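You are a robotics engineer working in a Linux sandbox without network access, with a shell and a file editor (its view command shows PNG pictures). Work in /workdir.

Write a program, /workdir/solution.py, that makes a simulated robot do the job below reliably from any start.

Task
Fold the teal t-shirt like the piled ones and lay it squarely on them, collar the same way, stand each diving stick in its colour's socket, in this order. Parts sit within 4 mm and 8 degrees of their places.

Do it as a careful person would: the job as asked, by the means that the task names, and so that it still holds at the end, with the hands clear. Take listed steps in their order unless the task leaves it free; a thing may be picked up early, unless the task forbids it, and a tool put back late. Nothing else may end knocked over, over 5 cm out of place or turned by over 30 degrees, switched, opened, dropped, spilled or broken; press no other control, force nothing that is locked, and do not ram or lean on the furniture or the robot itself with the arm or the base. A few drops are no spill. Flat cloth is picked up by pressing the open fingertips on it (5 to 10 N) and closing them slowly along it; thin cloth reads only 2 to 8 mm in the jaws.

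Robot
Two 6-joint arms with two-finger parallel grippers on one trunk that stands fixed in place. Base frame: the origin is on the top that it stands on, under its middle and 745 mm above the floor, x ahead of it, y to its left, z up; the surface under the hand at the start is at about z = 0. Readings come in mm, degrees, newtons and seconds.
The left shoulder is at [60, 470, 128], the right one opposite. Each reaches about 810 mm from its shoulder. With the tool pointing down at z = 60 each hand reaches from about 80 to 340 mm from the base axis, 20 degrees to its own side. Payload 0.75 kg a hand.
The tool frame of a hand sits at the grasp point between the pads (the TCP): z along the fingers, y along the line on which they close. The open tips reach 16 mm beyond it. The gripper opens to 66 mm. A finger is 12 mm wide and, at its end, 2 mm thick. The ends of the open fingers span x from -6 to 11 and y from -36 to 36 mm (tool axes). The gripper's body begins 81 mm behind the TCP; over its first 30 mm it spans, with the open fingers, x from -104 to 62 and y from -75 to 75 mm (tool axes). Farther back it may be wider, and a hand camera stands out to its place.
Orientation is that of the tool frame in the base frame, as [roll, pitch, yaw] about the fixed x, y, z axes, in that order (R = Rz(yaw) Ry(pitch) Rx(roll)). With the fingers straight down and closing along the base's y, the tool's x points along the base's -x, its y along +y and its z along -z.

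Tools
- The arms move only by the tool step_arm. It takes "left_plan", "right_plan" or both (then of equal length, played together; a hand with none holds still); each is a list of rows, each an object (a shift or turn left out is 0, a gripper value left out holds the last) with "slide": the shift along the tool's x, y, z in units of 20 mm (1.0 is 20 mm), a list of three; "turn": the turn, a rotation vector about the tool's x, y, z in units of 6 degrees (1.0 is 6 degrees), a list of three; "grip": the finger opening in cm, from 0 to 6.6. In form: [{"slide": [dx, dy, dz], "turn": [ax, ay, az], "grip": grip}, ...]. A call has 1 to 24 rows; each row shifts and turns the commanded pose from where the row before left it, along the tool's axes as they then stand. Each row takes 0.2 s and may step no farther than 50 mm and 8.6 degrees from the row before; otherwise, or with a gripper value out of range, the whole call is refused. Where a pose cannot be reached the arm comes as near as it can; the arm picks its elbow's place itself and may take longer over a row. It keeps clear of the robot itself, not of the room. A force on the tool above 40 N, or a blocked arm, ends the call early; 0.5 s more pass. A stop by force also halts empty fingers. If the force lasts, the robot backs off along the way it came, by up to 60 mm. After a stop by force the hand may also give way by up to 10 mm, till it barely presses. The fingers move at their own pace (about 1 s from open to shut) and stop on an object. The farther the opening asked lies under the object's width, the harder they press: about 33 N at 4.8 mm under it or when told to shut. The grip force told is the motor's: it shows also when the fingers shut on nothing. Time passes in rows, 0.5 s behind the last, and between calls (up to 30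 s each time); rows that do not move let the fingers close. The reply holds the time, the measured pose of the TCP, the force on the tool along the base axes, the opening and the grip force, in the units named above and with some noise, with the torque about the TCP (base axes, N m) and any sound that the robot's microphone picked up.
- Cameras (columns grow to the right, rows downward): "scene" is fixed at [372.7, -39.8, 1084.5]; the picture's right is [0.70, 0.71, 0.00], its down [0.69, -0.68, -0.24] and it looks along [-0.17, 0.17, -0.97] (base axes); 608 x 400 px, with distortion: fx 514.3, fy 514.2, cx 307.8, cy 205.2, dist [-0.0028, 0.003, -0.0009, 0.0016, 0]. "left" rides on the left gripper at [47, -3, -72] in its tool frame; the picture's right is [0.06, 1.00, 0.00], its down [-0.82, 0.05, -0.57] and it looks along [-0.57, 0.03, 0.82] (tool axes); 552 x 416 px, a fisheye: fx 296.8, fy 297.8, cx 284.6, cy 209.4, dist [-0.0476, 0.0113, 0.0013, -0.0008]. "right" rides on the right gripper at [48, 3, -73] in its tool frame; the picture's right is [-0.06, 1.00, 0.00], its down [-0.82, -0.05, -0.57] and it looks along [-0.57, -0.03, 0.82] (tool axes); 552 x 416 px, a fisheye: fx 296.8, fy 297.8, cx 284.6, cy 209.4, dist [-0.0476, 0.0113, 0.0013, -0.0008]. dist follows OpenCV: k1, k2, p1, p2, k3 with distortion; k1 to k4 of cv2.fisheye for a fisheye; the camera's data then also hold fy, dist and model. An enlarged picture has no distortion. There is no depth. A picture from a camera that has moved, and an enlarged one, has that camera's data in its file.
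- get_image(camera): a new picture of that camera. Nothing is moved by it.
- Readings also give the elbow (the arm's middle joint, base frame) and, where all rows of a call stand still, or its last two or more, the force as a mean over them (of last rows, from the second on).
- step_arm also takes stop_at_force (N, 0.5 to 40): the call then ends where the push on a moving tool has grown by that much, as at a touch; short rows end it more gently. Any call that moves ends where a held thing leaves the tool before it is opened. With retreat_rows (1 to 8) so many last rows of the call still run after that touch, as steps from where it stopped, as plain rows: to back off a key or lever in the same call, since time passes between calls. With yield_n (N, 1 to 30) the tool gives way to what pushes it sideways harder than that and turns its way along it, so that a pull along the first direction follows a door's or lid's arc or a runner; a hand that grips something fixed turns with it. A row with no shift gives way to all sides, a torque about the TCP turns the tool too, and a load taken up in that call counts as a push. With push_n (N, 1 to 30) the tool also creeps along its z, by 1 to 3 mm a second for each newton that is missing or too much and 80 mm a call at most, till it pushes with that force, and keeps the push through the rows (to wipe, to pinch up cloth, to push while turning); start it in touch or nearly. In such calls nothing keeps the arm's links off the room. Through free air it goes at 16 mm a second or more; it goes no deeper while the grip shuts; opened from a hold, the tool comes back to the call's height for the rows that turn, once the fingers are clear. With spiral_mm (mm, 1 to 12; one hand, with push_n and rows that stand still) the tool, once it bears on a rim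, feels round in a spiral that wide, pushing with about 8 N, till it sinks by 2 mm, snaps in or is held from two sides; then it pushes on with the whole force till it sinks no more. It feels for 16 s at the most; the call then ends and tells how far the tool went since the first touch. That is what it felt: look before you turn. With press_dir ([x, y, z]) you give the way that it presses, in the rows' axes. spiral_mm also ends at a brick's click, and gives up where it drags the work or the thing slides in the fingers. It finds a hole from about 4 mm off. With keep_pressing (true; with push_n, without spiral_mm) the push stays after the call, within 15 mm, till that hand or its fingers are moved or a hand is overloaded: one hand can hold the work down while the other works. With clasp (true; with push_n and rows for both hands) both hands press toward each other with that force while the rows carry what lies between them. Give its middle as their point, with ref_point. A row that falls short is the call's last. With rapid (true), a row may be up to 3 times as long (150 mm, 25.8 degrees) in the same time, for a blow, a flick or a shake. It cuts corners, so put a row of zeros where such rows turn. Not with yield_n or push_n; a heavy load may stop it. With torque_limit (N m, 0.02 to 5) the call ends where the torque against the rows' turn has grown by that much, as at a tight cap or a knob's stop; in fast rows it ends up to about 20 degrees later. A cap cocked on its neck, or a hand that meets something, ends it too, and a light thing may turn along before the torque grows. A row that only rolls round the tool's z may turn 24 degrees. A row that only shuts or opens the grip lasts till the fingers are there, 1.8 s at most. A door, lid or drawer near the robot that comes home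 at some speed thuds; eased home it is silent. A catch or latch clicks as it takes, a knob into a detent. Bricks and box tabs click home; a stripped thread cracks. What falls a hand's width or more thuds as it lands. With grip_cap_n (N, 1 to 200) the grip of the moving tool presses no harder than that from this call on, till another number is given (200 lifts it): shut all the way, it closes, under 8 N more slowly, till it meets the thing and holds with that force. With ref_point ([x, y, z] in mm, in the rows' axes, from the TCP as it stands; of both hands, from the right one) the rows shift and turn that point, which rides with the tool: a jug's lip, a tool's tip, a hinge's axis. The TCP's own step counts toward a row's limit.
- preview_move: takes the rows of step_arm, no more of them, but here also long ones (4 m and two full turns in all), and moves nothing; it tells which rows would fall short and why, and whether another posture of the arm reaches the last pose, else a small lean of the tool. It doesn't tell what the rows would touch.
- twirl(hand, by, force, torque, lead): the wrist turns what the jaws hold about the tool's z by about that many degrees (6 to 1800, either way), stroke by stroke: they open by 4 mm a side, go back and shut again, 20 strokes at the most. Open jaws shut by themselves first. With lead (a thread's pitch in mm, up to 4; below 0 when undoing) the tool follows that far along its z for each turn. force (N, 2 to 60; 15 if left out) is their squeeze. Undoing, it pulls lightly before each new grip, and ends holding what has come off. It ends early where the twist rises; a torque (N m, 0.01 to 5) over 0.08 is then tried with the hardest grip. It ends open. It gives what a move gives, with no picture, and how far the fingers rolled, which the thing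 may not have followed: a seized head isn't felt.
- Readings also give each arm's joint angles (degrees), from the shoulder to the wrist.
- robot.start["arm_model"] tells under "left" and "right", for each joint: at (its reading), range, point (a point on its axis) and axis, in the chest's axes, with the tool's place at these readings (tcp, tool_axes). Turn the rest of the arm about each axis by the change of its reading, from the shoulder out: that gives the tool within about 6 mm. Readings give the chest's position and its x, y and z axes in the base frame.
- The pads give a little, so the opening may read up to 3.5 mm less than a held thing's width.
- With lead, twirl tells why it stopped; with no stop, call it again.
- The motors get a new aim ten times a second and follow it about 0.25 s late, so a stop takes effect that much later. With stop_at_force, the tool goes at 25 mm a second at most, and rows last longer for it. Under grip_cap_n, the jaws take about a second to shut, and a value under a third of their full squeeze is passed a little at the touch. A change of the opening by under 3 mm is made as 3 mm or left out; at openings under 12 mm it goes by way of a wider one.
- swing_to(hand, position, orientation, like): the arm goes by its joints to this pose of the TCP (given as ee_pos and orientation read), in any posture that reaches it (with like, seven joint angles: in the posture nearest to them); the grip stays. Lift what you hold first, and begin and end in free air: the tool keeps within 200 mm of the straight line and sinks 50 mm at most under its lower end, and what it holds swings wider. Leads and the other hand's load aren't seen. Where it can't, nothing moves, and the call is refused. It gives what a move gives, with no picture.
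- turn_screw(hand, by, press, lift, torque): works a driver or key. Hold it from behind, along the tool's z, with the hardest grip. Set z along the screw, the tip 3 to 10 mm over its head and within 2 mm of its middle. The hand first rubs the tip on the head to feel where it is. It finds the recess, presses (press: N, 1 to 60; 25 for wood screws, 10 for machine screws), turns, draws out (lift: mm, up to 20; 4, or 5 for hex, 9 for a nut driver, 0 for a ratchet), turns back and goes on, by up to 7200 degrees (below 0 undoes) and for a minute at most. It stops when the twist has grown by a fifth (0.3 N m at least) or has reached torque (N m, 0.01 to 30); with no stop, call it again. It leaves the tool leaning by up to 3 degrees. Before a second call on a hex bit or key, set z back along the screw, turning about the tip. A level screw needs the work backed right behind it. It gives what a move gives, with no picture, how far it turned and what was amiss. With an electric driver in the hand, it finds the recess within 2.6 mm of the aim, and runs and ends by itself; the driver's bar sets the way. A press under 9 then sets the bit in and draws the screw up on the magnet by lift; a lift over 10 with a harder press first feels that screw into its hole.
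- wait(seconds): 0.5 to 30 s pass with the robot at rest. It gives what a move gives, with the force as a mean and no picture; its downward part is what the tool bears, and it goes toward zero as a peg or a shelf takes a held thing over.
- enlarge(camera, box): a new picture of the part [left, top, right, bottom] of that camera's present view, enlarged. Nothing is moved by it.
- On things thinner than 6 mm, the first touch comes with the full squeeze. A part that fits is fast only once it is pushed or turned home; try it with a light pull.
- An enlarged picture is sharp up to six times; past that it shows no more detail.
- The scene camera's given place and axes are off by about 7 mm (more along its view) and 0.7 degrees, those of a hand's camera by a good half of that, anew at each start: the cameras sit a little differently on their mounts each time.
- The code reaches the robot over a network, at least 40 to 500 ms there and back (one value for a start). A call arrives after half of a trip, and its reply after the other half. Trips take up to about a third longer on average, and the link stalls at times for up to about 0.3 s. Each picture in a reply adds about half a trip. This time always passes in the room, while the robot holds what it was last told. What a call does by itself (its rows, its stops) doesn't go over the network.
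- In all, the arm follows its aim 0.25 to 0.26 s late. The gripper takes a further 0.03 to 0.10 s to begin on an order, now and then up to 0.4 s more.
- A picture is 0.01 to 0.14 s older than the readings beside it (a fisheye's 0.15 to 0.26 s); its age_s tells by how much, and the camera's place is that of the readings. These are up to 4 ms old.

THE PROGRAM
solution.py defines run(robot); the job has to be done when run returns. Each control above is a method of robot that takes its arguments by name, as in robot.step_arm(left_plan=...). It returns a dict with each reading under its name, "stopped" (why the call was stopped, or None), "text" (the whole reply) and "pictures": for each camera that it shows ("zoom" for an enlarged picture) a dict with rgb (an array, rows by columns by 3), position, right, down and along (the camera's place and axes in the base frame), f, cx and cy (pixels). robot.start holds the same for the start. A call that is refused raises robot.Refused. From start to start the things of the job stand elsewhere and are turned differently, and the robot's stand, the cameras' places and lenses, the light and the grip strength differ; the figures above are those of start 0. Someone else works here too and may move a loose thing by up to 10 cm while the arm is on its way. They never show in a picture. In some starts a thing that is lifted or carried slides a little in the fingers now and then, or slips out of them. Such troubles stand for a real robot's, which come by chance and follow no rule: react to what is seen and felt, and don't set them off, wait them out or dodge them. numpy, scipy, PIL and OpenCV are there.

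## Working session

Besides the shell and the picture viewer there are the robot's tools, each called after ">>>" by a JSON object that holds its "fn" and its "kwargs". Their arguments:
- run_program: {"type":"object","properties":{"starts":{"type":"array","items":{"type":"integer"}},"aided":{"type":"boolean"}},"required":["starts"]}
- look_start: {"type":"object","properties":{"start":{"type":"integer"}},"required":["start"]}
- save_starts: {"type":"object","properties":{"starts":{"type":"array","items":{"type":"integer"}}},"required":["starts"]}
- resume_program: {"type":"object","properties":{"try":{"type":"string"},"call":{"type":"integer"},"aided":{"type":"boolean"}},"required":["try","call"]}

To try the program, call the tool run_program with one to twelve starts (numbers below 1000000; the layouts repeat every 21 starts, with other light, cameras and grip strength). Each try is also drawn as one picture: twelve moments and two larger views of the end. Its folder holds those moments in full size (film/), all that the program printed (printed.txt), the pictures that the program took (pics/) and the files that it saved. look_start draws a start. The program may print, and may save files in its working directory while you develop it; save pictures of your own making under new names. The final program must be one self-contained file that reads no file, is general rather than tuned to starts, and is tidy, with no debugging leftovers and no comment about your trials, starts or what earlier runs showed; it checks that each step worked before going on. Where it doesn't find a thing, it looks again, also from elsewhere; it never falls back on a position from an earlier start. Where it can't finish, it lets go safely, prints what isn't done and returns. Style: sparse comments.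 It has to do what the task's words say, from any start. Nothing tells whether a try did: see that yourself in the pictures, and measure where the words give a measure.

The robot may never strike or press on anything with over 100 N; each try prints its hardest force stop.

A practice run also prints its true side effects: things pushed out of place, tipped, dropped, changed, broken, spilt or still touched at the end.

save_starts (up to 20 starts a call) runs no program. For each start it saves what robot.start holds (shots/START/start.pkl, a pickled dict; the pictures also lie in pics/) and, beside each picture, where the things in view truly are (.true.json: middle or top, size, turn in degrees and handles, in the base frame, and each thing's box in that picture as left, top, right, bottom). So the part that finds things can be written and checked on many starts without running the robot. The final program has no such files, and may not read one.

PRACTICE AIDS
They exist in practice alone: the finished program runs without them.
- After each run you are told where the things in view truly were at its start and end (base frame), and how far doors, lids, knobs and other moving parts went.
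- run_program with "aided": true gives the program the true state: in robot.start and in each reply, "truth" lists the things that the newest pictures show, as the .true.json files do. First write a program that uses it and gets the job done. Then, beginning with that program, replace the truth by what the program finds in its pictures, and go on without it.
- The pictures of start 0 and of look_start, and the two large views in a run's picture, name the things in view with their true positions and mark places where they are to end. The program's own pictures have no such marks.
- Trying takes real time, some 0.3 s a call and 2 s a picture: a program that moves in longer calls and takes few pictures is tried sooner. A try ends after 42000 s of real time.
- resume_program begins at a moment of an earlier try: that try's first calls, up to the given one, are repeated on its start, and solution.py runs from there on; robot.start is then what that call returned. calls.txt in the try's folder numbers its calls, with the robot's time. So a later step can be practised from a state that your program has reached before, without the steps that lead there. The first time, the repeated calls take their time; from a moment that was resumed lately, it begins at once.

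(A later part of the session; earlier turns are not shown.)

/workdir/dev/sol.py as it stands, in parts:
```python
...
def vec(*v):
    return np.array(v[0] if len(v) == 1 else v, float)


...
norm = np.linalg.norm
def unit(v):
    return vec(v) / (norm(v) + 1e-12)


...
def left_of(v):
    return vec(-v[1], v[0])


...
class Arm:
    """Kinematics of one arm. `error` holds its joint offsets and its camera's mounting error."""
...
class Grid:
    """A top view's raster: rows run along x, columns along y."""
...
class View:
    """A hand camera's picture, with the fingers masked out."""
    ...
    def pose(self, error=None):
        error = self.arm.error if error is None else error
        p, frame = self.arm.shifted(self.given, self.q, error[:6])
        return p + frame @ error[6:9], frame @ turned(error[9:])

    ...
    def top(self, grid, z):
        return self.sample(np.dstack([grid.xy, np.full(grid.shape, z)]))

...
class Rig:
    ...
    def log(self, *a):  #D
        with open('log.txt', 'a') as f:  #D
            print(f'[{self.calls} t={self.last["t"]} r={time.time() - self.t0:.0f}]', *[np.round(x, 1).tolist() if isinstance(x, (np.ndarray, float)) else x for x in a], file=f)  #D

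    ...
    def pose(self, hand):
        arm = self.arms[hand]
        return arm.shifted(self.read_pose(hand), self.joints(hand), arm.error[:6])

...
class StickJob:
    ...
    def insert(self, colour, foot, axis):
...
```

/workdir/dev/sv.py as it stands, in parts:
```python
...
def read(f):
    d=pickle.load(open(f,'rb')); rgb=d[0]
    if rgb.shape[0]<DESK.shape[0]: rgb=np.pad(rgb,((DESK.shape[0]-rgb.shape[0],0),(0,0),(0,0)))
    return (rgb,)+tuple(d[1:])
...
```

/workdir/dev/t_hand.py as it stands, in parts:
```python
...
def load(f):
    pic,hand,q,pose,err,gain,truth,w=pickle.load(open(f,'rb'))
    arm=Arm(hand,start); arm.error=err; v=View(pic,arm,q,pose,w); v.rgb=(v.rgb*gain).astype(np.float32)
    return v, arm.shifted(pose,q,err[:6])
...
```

```bash
cd /workdir/runs; awk '/order/{f=1} f' 025_start243/log.txt | grep -n -E "order|plan|STOP|check|SHORT|TROUBLE" | cut -c1-200 | head -50
```

```text
1:[240 t=429.7 r=8216] order ['purple', 'green', 'pink', 'yellow', 'blue', 'red'] [18.9, 18.0, 9.2, 17.7, 9.4, 18.8]
2:[240 t=429.7 r=8216] order ['green', 'pink', 'yellow', 'blue', 'red'] [18.8, 18.4, 17.7, 9.4, 18.8]
3:[240 t=429.7 r=8216] order ['pink', 'yellow', 'blue', 'red'] [18.4, 17.7, 9.4, 18.8]
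4:[240 t=429.7 r=8216] order ['pink', 'yellow', 'blue'] [18.4, 18.8, 18.6]
5:[240 t=429.7 r=8216] order ['pink', 'blue'] [18.4, 18.6]
6:[240 t=429.7 r=8216] order ['pink'] [18.8]
7:[242 t=433.5 r=8228] plan pink [14, 14, 12, 19, 17, 15, 12]
20:[263 t=464.7 r=8334] plan blue [19, 16, 14, 12, 12]
32:[282 t=493.8 r=8428] plan yellow [12, 17, 15]
46:[301 t=523.7 r=8527] plan red [19, 17, 14, 12, 17, 14, 12]
58:[319 t=551.9 r=8622] plan green [-48, -19, 10, 13]
94:[368 t=657.6 r=9047] STOP l:[243, 255, 98] F[0, 0, 1] w15.5 g22.0 stopped in row 4 (left hand): it sank and bears again, or is held from two sides; the commanded pose is now the measured one
115:[390 t=687.4 r=9159] STOP l:[243, 258, 98] F[0, 1, 1] w15.5 g21.8 stopped in row 4 (left hand): it sank and bears again, or is held from two sides; the commanded pose is now the measured one
118:[395 t=696.2 r=9186] plan purple [19, 14, -1, -4]
131:[416 t=726.6 r=9284] check pink 100.0
132:[416 t=726.6 r=9284] check purple 100.0
133:[416 t=726.6 r=9284] check red 100.0
134:[416 t=726.6 r=9284] check green 51.7
135:[416 t=726.6 r=9284] check blue 100.0
136:[416 t=726.6 r=9284] check yellow 100.0
137:[418 t=729.3 r=9291] check green 58.4
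138:[420 t=733.4 r=9300] check green 57.3
139:[420 t=733.4 r=9300] order ['green'] [18.0]
140:[440 t=759.5 r=9388] check pink 100.0
141:[440 t=759.5 r=9388] check purple 100.0
142:[440 t=759.5 r=9388] check red 100.0
143:[440 t=759.5 r=9388] check blue 100.0
144:[440 t=759.5 r=9388] check yellow 100.0
145:[440 t=759.5 r=9388] order ['green'] [18.0]
146:[460 t=784.4 r=9469] check pink 100.0
147:[460 t=784.4 r=9469] check purple 100.0
148:[460 t=784.4 r=9469] check red 100.0
149:[460 t=784.4 r=9469] check blue 100.0
150:[460 t=784.4 r=9469] check yellow 100.0
151:[460 t=784.4 r=9469] TROUBLE not standing in their sockets: the green stick
```

```bash
cd /workdir/runs; awk '/order/{f=1} f' 025_start243/log.txt | sed -n 58,118p | cut -c1-170; ls 025_start243 | head -5; ls 025_start243/v*.pkl | tail -30 | tr '\n' ' '; cat ../dev/vt.py | head -30
```

```text
[319 t=551.9 r=8622] plan green [-48, -19, 10, 13]
[321 t=555.4 r=8630] over l:[384, 68, 18] F[2, -1, 4] w35.8 g0.1 
[322 t=555.4 r=8632]   there green [100.0, 0.0]
[323 t=557.7 r=8637] touch l:[384, 68, 2] F[2, 1, 16] w36.2 g1.0 
[324 t=558.9 r=8641] shut l:[376, 65, 2] F[-10, 11, 15] w17.8 g21.9 
[325 t=560.4 r=8645] lifted l:[380, 69, 129] F[1, -2, -7] w17.8 g21.8 
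[327 t=565.2 r=8660] high l:[257, 277, 242] F[0, -6, 1] w17.8 g21.9 
[328 t=565.2 r=8662]   in hand [-0.5, -2.1, -4.9] 0.6 [True, True]
[328 t=565.2 r=8662]   mouth [0.1, 1.5] 0.8732318
[333 t=569.0 r=8676]   low off [-0.5, 0.2, 6.2] TRUE [-6.0, -3.0] 12.0 tilt 1 cam [-0.8, -0.6]
[334 t=571.5 r=8683]   pressed 30.1 xy [240.3, 259.1] [0.1, -0.8, 6.4] 17.8
[335 t=573.8 r=8693]   pressed 29.9 xy [241.0, 258.9] [-0.6, -0.9, 9.9] 17.8
[336 t=590.6 r=8765]   spiral ] right_wrist_torque: [0.0, -0.03, 0.01] right_width: 66.0 right_grasp_force: 0.0 right_joint angles: [-37.8, -26.1, 0.0, 105.6, -0.5, 100.8
[337 t=592.9 r=8776]   pressed 26.9 xy [239.8, 254.9] [0.4, 5.0, 7.1] 15.8
[338 t=595.1 r=8786]   pressed 26.9 xy [239.7, 254.8] [0.2, 8.2, 9.6] 15.8
[341 t=598.4 r=8798] high l:[261, 280, 237] F[0, -11, -1] w15.5 g22.5 
[342 t=598.4 r=8800]   in hand [3.5, 6.2, -3.3] 3.6 [True, True]
[342 t=598.4 r=8800]   mouth [0.8, 1.2] 0.72753006
[343 t=599.6 r=8804] high l:[266, 296, 238] F[0, -10, -1] w15.5 g22.3 
[344 t=599.6 r=8806]   in hand [3.2, 6.0, -3.9] 3.5 [True, True]
[344 t=599.6 r=8806]   mouth [-1.1, 0.3] 0.7544232
[349 t=603.7 r=8822]   low off [-0.4, 0.4, 6.8] TRUE [-4.0, -1.0] 12.0 tilt 0 cam [-0.8, -0.6]
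[350 t=606.2 r=8830]   pressed 31.1 xy [240.7, 259.8] [-0.5, -1.4, 7.3] 15.5
[351 t=608.5 r=8839]   pressed 31.2 xy [240.8, 259.8] [-0.6, -0.2, 7.8] 15.5
[352 t=625.3 r=8913]   spiral  right_wrist_torque: [-0.02, 0.01, 0.01] right_width: 66.0 right_grasp_force: 0.0 right_joint angles: [-37.8, -26.1, 0.0, 105.6, -0.5, 100.8
[353 t=627.6 r=8924]   pressed 29.2 xy [243.9, 254.9] [1.7, 8.1, 8.1] 15.6
[354 t=629.8 r=8933]   pressed 29.1 xy [243.4, 254.4] [0.4, 6.2, 8.9] 15.6
[357 t=633.0 r=8945] high l:[262, 282, 237] F[1, -8, 0] w15.6 g22.1 
[358 t=633.0 r=8947]   in hand [-7.2, -5.0, -1.0] 4.3 [True, True]
[358 t=633.0 r=8947]   mouth [0.4, -0.7] 0.7331917
[359 t=634.2 r=8951] high l:[267, 294, 235] F[0, -10, -1] w15.6 g21.9 
[360 t=634.2 r=8953]   in hand [-7.1, -4.9, -1.2] 4.2 [True, True]
[360 t=634.2 r=8953]   mouth [-0.4, 0.2] 0.7445152
[365 t=638.3 r=8969]   low off [-1.2, 1.8, 6.3] TRUE [-4.0, 1.0] 10.0 tilt 1 cam [-0.8, -0.6]
[366 t=640.8 r=8978]   pressed 31.9 xy [239.9, 261.0] [-0.5, 3.0, 10.2] 15.6
[367 t=643.1 r=8987]   pressed 31.9 xy [240.1, 261.0] [-0.3, 1.0, 8.6] 15.5
[368 t=657.6 r=9047] STOP l:[243, 255, 98] F[0, 0, 1] w15.5 g22.0 stopped in row 4 (left hand): it sank and bears again, or is held from two sides; the commanded pose is 
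[368 t=657.6 r=9047]   spiral 1, 0.0, 105.6, -0.5, 100.8, -0.5] right_elbow: [-2.0, -422.0, 424.1] left joints allow a turn about the tool's z of: [150.0, -190.0] the lef
[369 t=659.9 r=9056]   pressed 1.2 xy [242.4, 250.3] [-1.3, 3.9, 9.1] 15.5
[371 t=662.5 r=9065] high l:[263, 282, 241] F[1, -12, -1] w15.5 g21.9 
[372 t=662.5 r=9067]   in hand [-0.3, 0.4, -1.9] 0.4 [False, True]
[372 t=662.5 r=9067]   mouth [-0.2, 0.2] 0.6886058
[373 t=663.6 r=9071] high l:[269, 296, 239] F[0, -10, -2] w15.5 g21.8 
[374 t=663.6 r=9073]   in hand [-0.4, 0.5, -1.3] 0.5 [False, True]
[374 t=663.6 r=9073]   mouth [0.4, 0.7] 0.7006369
[376 t=665.7 r=9079] high l:[275, 272, 238] F[-1, 9, -3] w15.5 g22.0 
[377 t=665.7 r=9081]   in hand [-0.2, 0.2, -1.9] 0.2 [False, True]
[377 t=665.7 r=9081]   mouth [-0.2, -1.8] 0.6758669
[378 t=666.9 r=9084] high l:[289, 276, 240] F[-2, 8, -2] w15.5 g22.3 
[379 t=666.9 r=9086]   in hand [-0.1, 0.2, -1.6] 0.2 [False, True]
[379 t=666.9 r=9086]   mouth [0.8, -0.1] 0.72186834
[381 t=669.1 r=9092] high l:[265, 281, 237] F[2, -10, -2] w15.5 g21.5 
[382 t=669.1 r=9094]   in hand [-0.2, 0.3, -1.6] 0.3 [False, True]
[382 t=669.1 r=9094]   mouth [-1.1, 0.7] 0.67232835
[387 t=673.0 r=9107]   low off [0.6, 1.3, 6.1] TRUE [-7.0, -4.0] 12.0 tilt 10 cam [-0.8, -0.6]
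[388 t=675.5 r=9115]   pressed 29.8 xy [241.1, 263.0] [-0.2, -1.6, 4.5] 15.5
[389 t=677.8 r=9124]   pressed 29.7 xy [242.4, 263.3] [-1.5, 1.3, 9.6] 15.5
[390 t=687.4 r=9159] STOP l:[243, 258, 98] F[0, 1, 1] w15.5 g21.8 stopped in row 4 (left hand): it sank and bears again, or is held from two sides; the commanded pose is 
[390 t=687.4 r=9159]   spiral .1, 0.0, 105.6, -0.5, 100.8, -0.5] right_elbow: [-2.0, -422.0, 424.1] left joints allow a turn about the tool's z of: [150.0, -200.0] the le
[391 t=689.6 r=9168]   pressed -0.3 xy [241.1, 255.0] [-0.6, 2.8, 8.2] 15.5
[395 t=696.2 r=9186] plan purple [19, 14, -1, -4]
calls.txt
film
film.png
log.txt
pics
025_start243/v379.pkl 025_start243/v382.pkl 025_start243/v387.pkl 025_start243/v395.pkl 025_start243/v398.pkl 025_start243/v404.pkl 025_start243/v409.pkl 025_start243/v416.pkl 025_start243/v418.pkl 025_start243/v420.pkl 025_start243/v422.pkl 025_start243/v424.pkl 025_start243/v426.pkl 025_start243/v428.pkl 025_start243/v430.pkl 025_start243/v432.pkl 025_start243/v434.pkl 025_start243/v436.pkl 025_start243/v438.pkl 025_start243/v440.pkl 025_start243/v442.pkl 025_start243/v444.pkl 025_start243/v446.pkl 025_start243/v448.pkl 025_start243/v450.pkl 025_start243/v452.pkl 025_start243/v454.pkl 025_start243/v456.pkl 025_start243/v458.pkl 025_start243/v460.pkl """vt.py OUT COLS W files.pkl : tile raw views"""
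import sys,pickle,cv2,numpy as np,os
def tile(ims,cols,W):
    ims=[cv2.resize(i,(W,int(i.shape[0]*W/i.shape[1])),interpolation=cv2.INTER_AREA if i.shape[1]>W else cv2.INTER_CUBIC) for i in ims]
    H=max(i.shape[0] for i in ims); ims=[np.pad(i,((0,H-i.shape[0]),(0,0),(0,0))) for i in ims]
    while len(ims)%cols: ims.append(np.zeros_like(ims[0]))
    return np.vstack([np.hstack(ims[i:i+cols]) for i in range(0,len(ims),cols)])
if __name__=='__main__':
    ims=[]
    for f in sys.argv[4:]:
        im=pickle.load(open(f,'rb'))[0]['rgb'][...,::-1].copy(); cv2.putText(im,'/'.join(f.split('/')[-2:])[:-4],(3,14),0,.55,(0,0,255),1); ims.append(im)
    cv2.imwrite(sys.argv[1],tile(ims,int(sys.argv[2]),int(sys.argv[3])))
```

```bash
cd /workdir/runs/025_start243; python ../../dev/vt.py /tmp/a.png 3 560 v322.pkl v328.pkl v333.pkl v372.pkl v395.pkl v416.pkl; python - <<'EOF'
import pickle
for n in (319,322,328,333,342,358,372,387,395,416):
    t=pickle.load(open(f'v{n}.pkl','rb'))[6]; g=t['green diving stick']; print(n,g['centre'],g.get('tilt'),g.get('foot_top_z'),t['diving stick stand']['centre'],t['diving stick stand']['yaw'])
EOF
```

```text
319 [397.0, 31.0, 8.0] 90 [0.0, 16.0] [295.0, 235.0, 18.0] 180.0
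322 [397.0, 31.0, 8.0] 90 [0.0, 16.0] [295.0, 235.0, 18.0] 180.0
328 [255.0, 269.0, 207.0] 2 [147.0, 267.0] [295.0, 235.0, 18.0] 180.0
333 [239.0, 257.0, 108.0] 1 [48.0, 168.0] [295.0, 235.0, 18.0] 180.0
342 [258.0, 275.0, 203.0] 4 [142.0, 263.0] [295.0, 235.0, 18.0] -180.0
358 [255.0, 272.0, 206.0] 6 [145.0, 266.0] [295.0, 235.0, 18.0] -180.0
372 [253.0, 269.0, 210.0] 11 [149.0, 271.0] [295.0, 235.0, 18.0] -180.0
387 [238.0, 256.0, 109.0] 10 [48.0, 171.0] [295.0, 235.0, 18.0] -180.0
395 [236.0, 246.0, 66.0] 12 [5.0, 127.0] [295.0, 235.0, 18.0] -180.0
416 [226.0, 231.0, 14.0] 90 [2.0, 27.0] [295.0, 235.0, 18.0] -180.0
```

View /tmp/a.png

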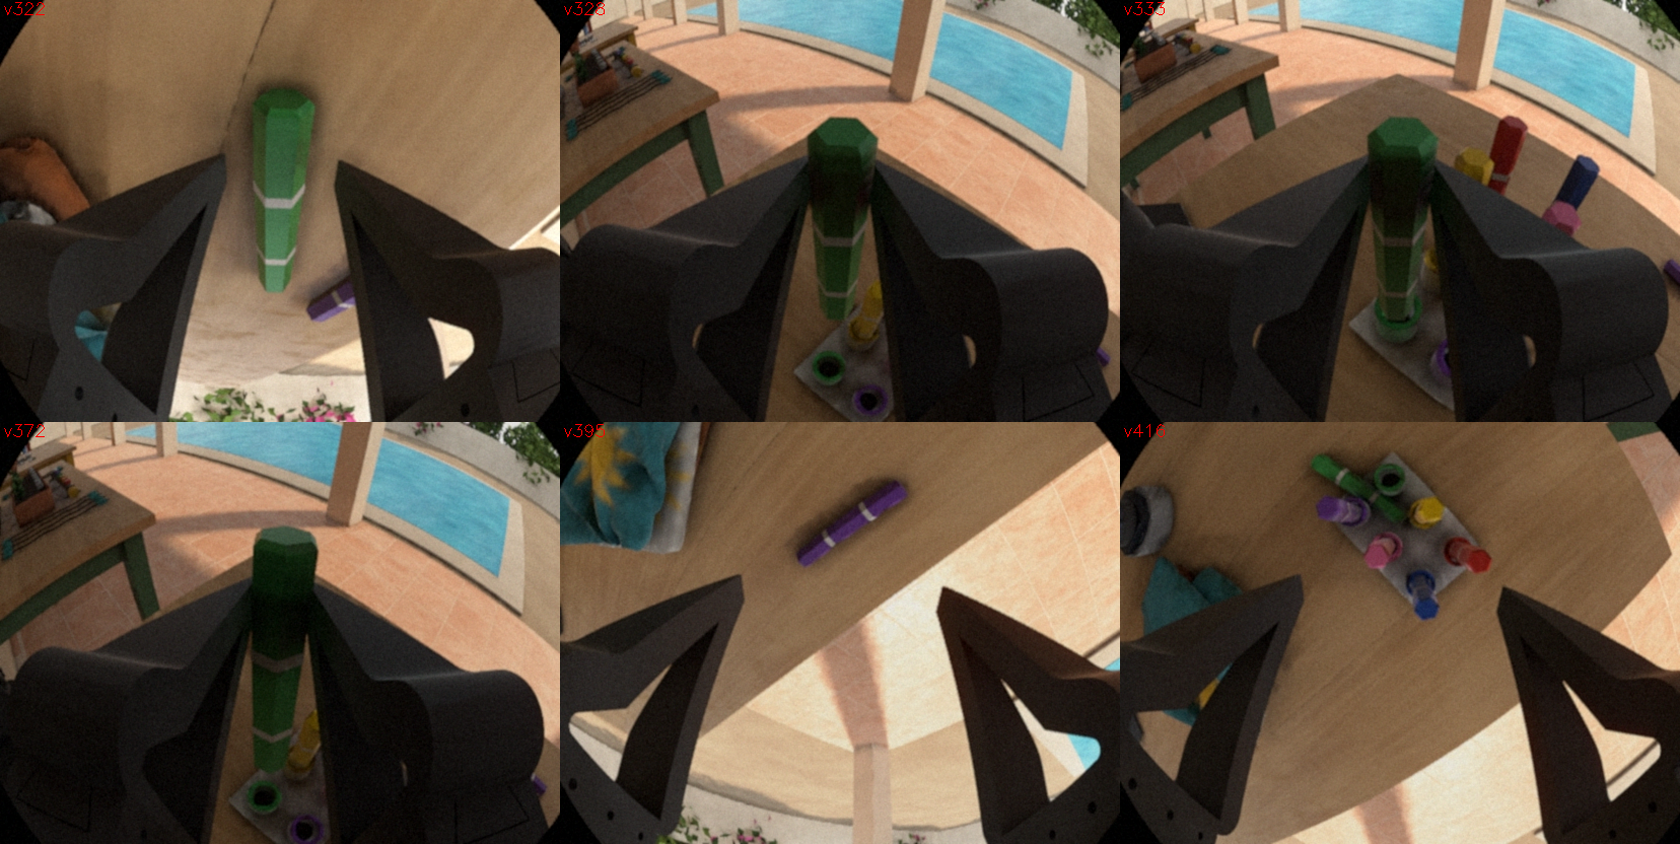

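```bash
cd /workdir/dev; cat > t_low.py <<'EOF'
import sys,glob,re,ast,pickle; sys.path.insert(0,'/workdir/dev')
from sol import *
R=[]
for run in sys.argv[1:]:
  for d in sorted(glob.glob(f'/workdir/runs/{run}_start*')):
    L=open(d+'/log.txt').read().splitlines(); n=0
    for i,l in enumerate(L):
        if '] plan ' in l: n=0; col=l.split('plan')[1].split()[0]
        if '] lifted' in l: w=float(re.search(r' w([\d.]+)',l)[1])
        if 'in hand' in l: ih=ast.literal_eval(re.search(r'hand (\[.*?\])',l)[1])
        m=re.search(r'^\[(\d+).*low off (\[.*?\]) TRUE (\[.*?\]) (\S+) tilt (\S+) cam (\[.*?\])',l)
        if m:
            n+=1
            if n>1: continue
            off,t,cam=(vec(ast.literal_eval(m[k])) for k in (2,3,6)); cam=unit(cam); fr=pickle.load(open(f'{d}/v{int(m[1]):03d}.pkl','rb'))[3][1]
            h=[float(x.split('pressed')[1].split()[0]) for x in L[i+1:i+4] if 'pressed' in x]; sp=any('spiral' in x for x in L[i+1:i+6])
            e=t-off[:2]; R.append((np.degrees(np.arcsin(-fr[2,2])),e@cam,e@left_of(cam),float(m[4])-off[2],w,sp,t@cam,t@left_of(cam),int(d.split('start')[1]),ih[2]))
R=vec(R); np.set_printoptions(suppress=True,precision=1,linewidth=150)
for lo,hi in ((0,20),(20,30),(30,40),(40,60)):
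    r=R[(R[:,0]>=lo)&(R[:,0]<hi)]
    if len(r): print(lo,hi,len(r),'mean',r.mean(0)[:8],'sd',r.std(0)[1:4])
print('missed'); print(R[R[:,5]>0])
print(np.polyfit(R[:,3],R[:,1],1),np.corrcoef(R[:,[1,3,4,9]].T)*100)
for k in np.unique(R[:,8]): print(int(k),R[R[:,8]==k][:,1:4].mean(0),R[R[:,8]==k][:,1:4].std(0),end=' | ')
EOF
python t_low.py 024 025
```

```text
0 20 10 mean [15.5  2.7  0.   5.  17.7  0.6  2.7  0.7] sd [1.8 0.7 1.9]
20 30 17 mean [24.6  1.1 -0.7  3.8 17.7  0.4  1.  -0.1] sd [1.7 1.1 1.4]
30 40 23 mean [35.6  0.8 -0.2  3.4 17.6  0.   0.9 -0.5] sd [1.3 1.2 1.9]
40 60 49 mean [45.7 -0.4 -0.2  2.5 17.6  0.  -0.5  0. ] sd [1.3 0.9 1.6]
missed
[[ 21.6   1.6  -2.1   1.9  17.6   1.    2.4  -1.8 212.    2.2]
 [ 25.8   0.2  -0.2   3.7  17.8   1.    0.6   0.8 213.   -1.1]
 [ 15.1   0.8   0.7   5.7  17.8   1.    1.2   1.6 213.   -3.8]
 [ 15.6   2.8   0.4   9.2  17.8   1.    2.8   0.  213.   -6. ]
 [ 15.3   1.6  -0.7   5.9  17.8   1.    1.4   0.4 213.   -4. ]
 [ 24.8  -1.1  -1.5   4.2  17.8   1.   -1.7  -1.  213.   -2.6]
 [ 25.   -1.3   0.1   3.2  17.8   1.   -0.5   0.9 213.   -2.3]
 [ 24.6   0.5  -0.9   5.1  17.8   1.    0.5  -0.9 213.   -3.7]
 [ 24.4  -1.   -0.2   3.6  17.8   1.   -1.1   0.1 213.   -3.5]
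 [ 16.3   0.5   0.2   5.   17.8   1.    1.4   1.7 213.   -4.9]
 [ 17.2   1.    0.6   4.3  17.8   1.    1.4  -0.4 213.   -2.9]
 [ 27.5   2.6  -0.8   5.7  17.7   1.    3.   -1.  222.   -0.3]
 [ 16.2   6.3  -0.7   5.8  17.8   1.    6.6  -1.2 243.   -4.9]]
[ 0.3 -0.6] [[100.   33.1  -8.1 -30.1]
 [ 33.1 100.   -1.3 -69.6]
 [ -8.1  -1.3 100.   -6.6]
 [-30.1 -69.6  -6.6 100. ]]
211 [-0.1 -1.   3.1] [2.1 0.4 1. ] | 212 [ 1.  -0.7  2.5] [1.6 1.3 1.8] | 213 [ 0.  -0.2  4.7] [1.5 0.7 1.5] | 214 [1.2 0.1 3.4] [2.2 0.7 1.9] | 217 [ 0.6 -0.   4.2] [1.5 0.8 1.1] | 219 [ 0.8 -1.   1.2] [0.9 0.5 1.3] | 220 [ 1.4 -0.3  4.1] [1.2 0.5 1. ] | 221 [-0.4  0.8  1.4] [0.7 1.4 0.6] | 222 [-0.3 -1.1  3.5] [1.5 0.8 1.3] | 224 [0.8 0.2 2. ] [2.1 0.6 0.7] | 227 [0.6 0.2 2.7] [0.4 0.8 0.8] | 230 [1.3 0.6 0.8] [0.6 1.2 1.1] | 241 [ 0.4 -0.7  3.6] [2.  0.9 1.4] | 243 [ 0.  -0.9  3.9] [3.1 0.4 0.9] | 246 [-0.3  0.   4.7] [1.7 1.  2.2] | 
```

```bash
cd /workdir/dev; python t_seq.py 3 025:244:1:0; cp /tmp/a.png /tmp/b.png; cd ../runs/025_start244; python ../../dev/vt.py /tmp/c.png 3 298 v220.pkl v224.pkl v226.pkl; python -c "
import cv2,numpy as np
a,b=cv2.imread('/tmp/b.png'),cv2.imread('/tmp/c.png'); w=min(a.shape[1],b.shape[1]); cv2.imwrite('/tmp/a.png',cv2.resize(np.vstack([a[:,:w],b[:,:w]]),None,fx=1.4,fy=1.4))"; cat ../../dev/src/b_marks.py | sed -n 1,131p | grep -n -A22 "^def look_at"
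```

```text
93:def look_at(rig, hand, target, distance, swing=0.0, slant=0.0, roll=0.0, lowest=150):
94-    """Picture of a target, from as near the asked viewpoint as the arm gets; None if there is none."""
95-    arm = rig.arms[hand]
96-    for more, farther in sorted(itertools.product(range(0, 45, 5), range(-90, 200, 30)),
97-                                key=lambda o: o[0] + abs(o[1]) / 4):
98-        pose = viewing_pose(arm, target, distance + farther, swing, slant + more, roll)
99-        if pose[0][2] > lowest and arm.easy(pose):
100-            rig.move(**{hand: (*pose, 66)}, rest=1)
101-            return rig.look(hand)
102-    return None
103-
104-
105-def calibrate(rig):
106-    """The joints read some degrees off: find by how much from pictures taken in different postures."""
107-    rig.move(right=park(rig, "right"))
108-    views, marks = [], {}
109-    for spot in ((380, 320, 0), (400, 120, 0), (300, 480, 0), (300, 200, 0)):
110-        views.append(look_at(rig, "left", spot, 380, slant=10))
111-        marks.update(sightings(views[-1], 0.15))
112-        if len(marks) >= 10:
113-            break
114-    if len(marks) < 3:
115-        raise Trouble("the diving sticks and their stand were not found")
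```

View /tmp/a.png

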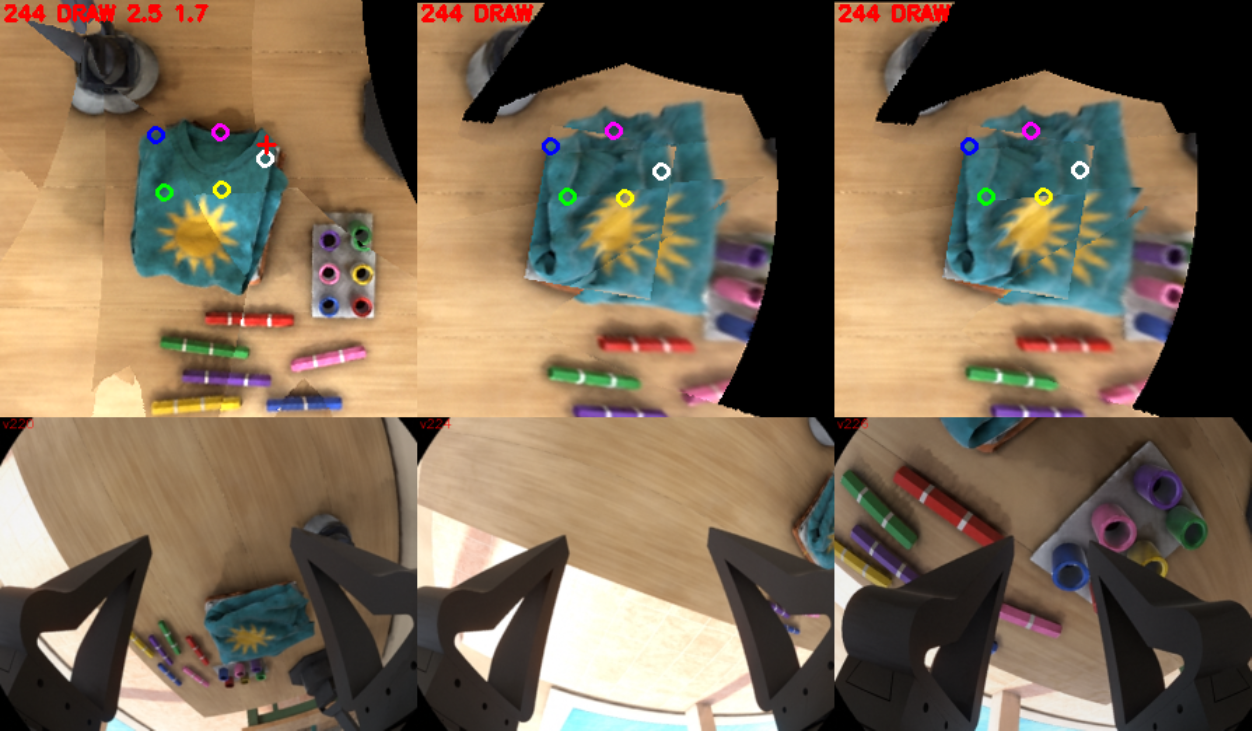

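```bash
cd /workdir/dev; cat > t_edge.py <<'EOF'
import sys,glob,re,ast,pickle,copy; sys.path.insert(0,'/workdir/dev')
from sol import *
st=pickle.load(open(sorted(glob.glob('/workdir/shots/*/start.pkl'))[0],'rb'))
def view(f,err=None):
    p,h,q,tool,e,g,t,w=pickle.load(open(f,'rb')); a=Arm(h,st); a.error=e if err is None else err[h]; v=View(p,a,q,tool,w); v.rgb=(v.rgb*g).astype(np.float32); return v
if __name__=='__main__':
  out={}
  for run in ('021','022','023','024','025'):
    for d in sorted(glob.glob(f'/workdir/runs/{run}_start*')):
        k=int(d.split('start')[1]); l=[x for x in open(d+'/log.txt') if '] lane' in x][0]; n=int(l[1:].split()[0]); e=float(l.split('edge')[1].split()[0])
        fs=[f for f in sorted(glob.glob(d+'/v*.pkl')) if int(f[-7:-4])<=n]; raw=[pickle.load(open(f,'rb')) for f in fs]
        err={h:[r[4] for r in raw if r[1]==h][-1] for h in ('left','right')}
        strip=Grid((420,-620),(660,460),2.0); res=[]
        for f in fs:
            v=view(f,err); rgb,seen=v.top(strip,0); eye=v.pose()[0]; res.append((v.arm.name,rgb.clip(0,255).astype(np.uint8),seen&(norm(strip.xy-eye[:2],axis=2)<1.5*eye[2])))
        out[k]=(e,res)
  pickle.dump(out,open('/tmp/edge.pkl','wb'))
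  for L in range(21): print(L,[(k,out[k][0]) for k in out if k%21==L])
EOF
python t_edge.py
```

```text
0 [(147, 558.0), (168, 556.0), (189, 562.0), (231, 558.0)]
1 [(148, 554.0), (169, 558.0), (211, 562.0)]
2 [(149, 564.0), (191, 560.0), (212, 562.0), (233, 560.0)]
3 [(171, 510.0), (192, 504.0), (213, 508.0)]
4 [(151, 562.0), (172, 558.0), (214, 560.0)]
5 [(152, 572.0), (173, 570.0), (194, 574.0), (236, 576.0)]
6 [(174, 570.0), (237, 570.0)]
7 [(154, 566.0), (175, 566.0), (217, 566.0)]
8 [(176, 568.0), (239, 564.0)]
9 [(156, 566.0), (198, 564.0), (219, 564.0)]
10 [(157, 570.0), (199, 566.0), (220, 572.0), (241, 566.0)]
11 [(158, 574.0), (179, 576.0), (221, 576.0)]
12 [(159, 564.0), (201, 564.0), (222, 564.0), (243, 560.0)]
13 [(160, 562.0), (202, 562.0), (244, 562.0)]
14 [(182, 562.0), (224, 568.0)]
15 [(204, 564.0), (246, 566.0)]
16 [(205, 564.0)]
17 [(164, 506.0), (206, 504.0), (227, 508.0), (248, 600.0)]
18 [(186, 568.0)]
19 [(208, 564.0), (250, 568.0)]
20 [(188, 526.0), (230, 528.0), (251, 522.0)]
```

```bash
cd /workdir/dev; ls; wc -l src/*; cat ed.py; cat build.py
```

```text
__pycache__
build.py
calan.py
calan2.py
calan3.py
colan.py
colan2.py
d1.py
e23.py
ed.py
exp009.py
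fake.py
fake2.py
fake3.py
heap.py
lib.py
m0.png
m1.png
m2.png
m3.png
mont.py
obl.py
p1.py
pinches.py
res.py
seq.py
sol.py
solution_012.py
src
src_012
src_013
src_015
src_016
src_018
src_021
src_022
src_023
src_024
src_025
stage.py
stage2.py
stk.py
strip.py
sv.py
t.png
t1.png
t2.png
t_att.py
t_cal.py
t_chk.py
t_chk2.py
t_col.py
t_col2.py
t_edge.py
t_fetch.py
t_flat.py
t_foot.py
t_hand.py
t_hem.py
t_judge.py
t_lane.py
t_low.py
t_per.py
t_pile.py
t_pile2.py
t_plan.py
t_rd.py
t_scoop.py
t_seat.py
t_seq.py
t_sk.py
t_sp.py
t_stick.py
t_sun.py
t_sw.py
t_tail.py
t_tail2.py
t_tpl.py
t_tpl2.py
t_tpl3.py
t_tr.py
t_x.py
tile.py
top.py
tv.py
vt.py
x_cloth.py
x_fake.py
x_grip.py
x_par.py
x_probe.py
x_sticks.py
   486 src/a_core.py
   131 src/b_marks.py
   234 src/c_sight.py
   209 src/d_cloth.py
   468 src/e_shirt.py
   347 src/f_sticks.py
    31 src/z_main.py
  1906 total
def sub(f,a,b):
    s=open('/workdir/dev/src/'+f).read(); assert s.count(a)==1,(f,a,s.count(a)); open('/workdir/dev/src/'+f,'w').write(s.replace(a,b))
def cut(f,a,b,new):
    s=open('/workdir/dev/src/'+f).read(); i=s.index(a); j=s.index(b,i) if b else len(s); open('/workdir/dev/src/'+f,'w').write(s[:i]+new+s[j:])
A,B,C,D,E,F,Z='a_core.py b_marks.py c_sight.py d_cloth.py e_shirt.py f_sticks.py z_main.py'.split()
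"""build.py [final] : joins src/*.py into solution.py; lines tagged #D are for development, #F for the final file"""
import sys,glob,re
final='final' in sys.argv; extra=[a for a in sys.argv[1:] if a.endswith('.py')]
src=''.join(open(f).read() for f in sorted(glob.glob('/workdir/dev/src/*.py'))+extra)
out=[]
for l in src.split('\n'):
    if l.endswith('#D'):
        if not final: out.append(l)
    elif l.endswith('#F'):
        if final: out.append(l[:-2].rstrip())
    else: out.append(l)
txt='\n'.join(out)
if final: txt=re.sub(r'\n{3,}(?=[ ]+\S)','\n\n',re.sub(r'\n{4,}','\n\n\n',txt))
open('/workdir/solution.py','w').write(txt)
if not final: open('/workdir/dev/sol.py','w').write(txt)
```

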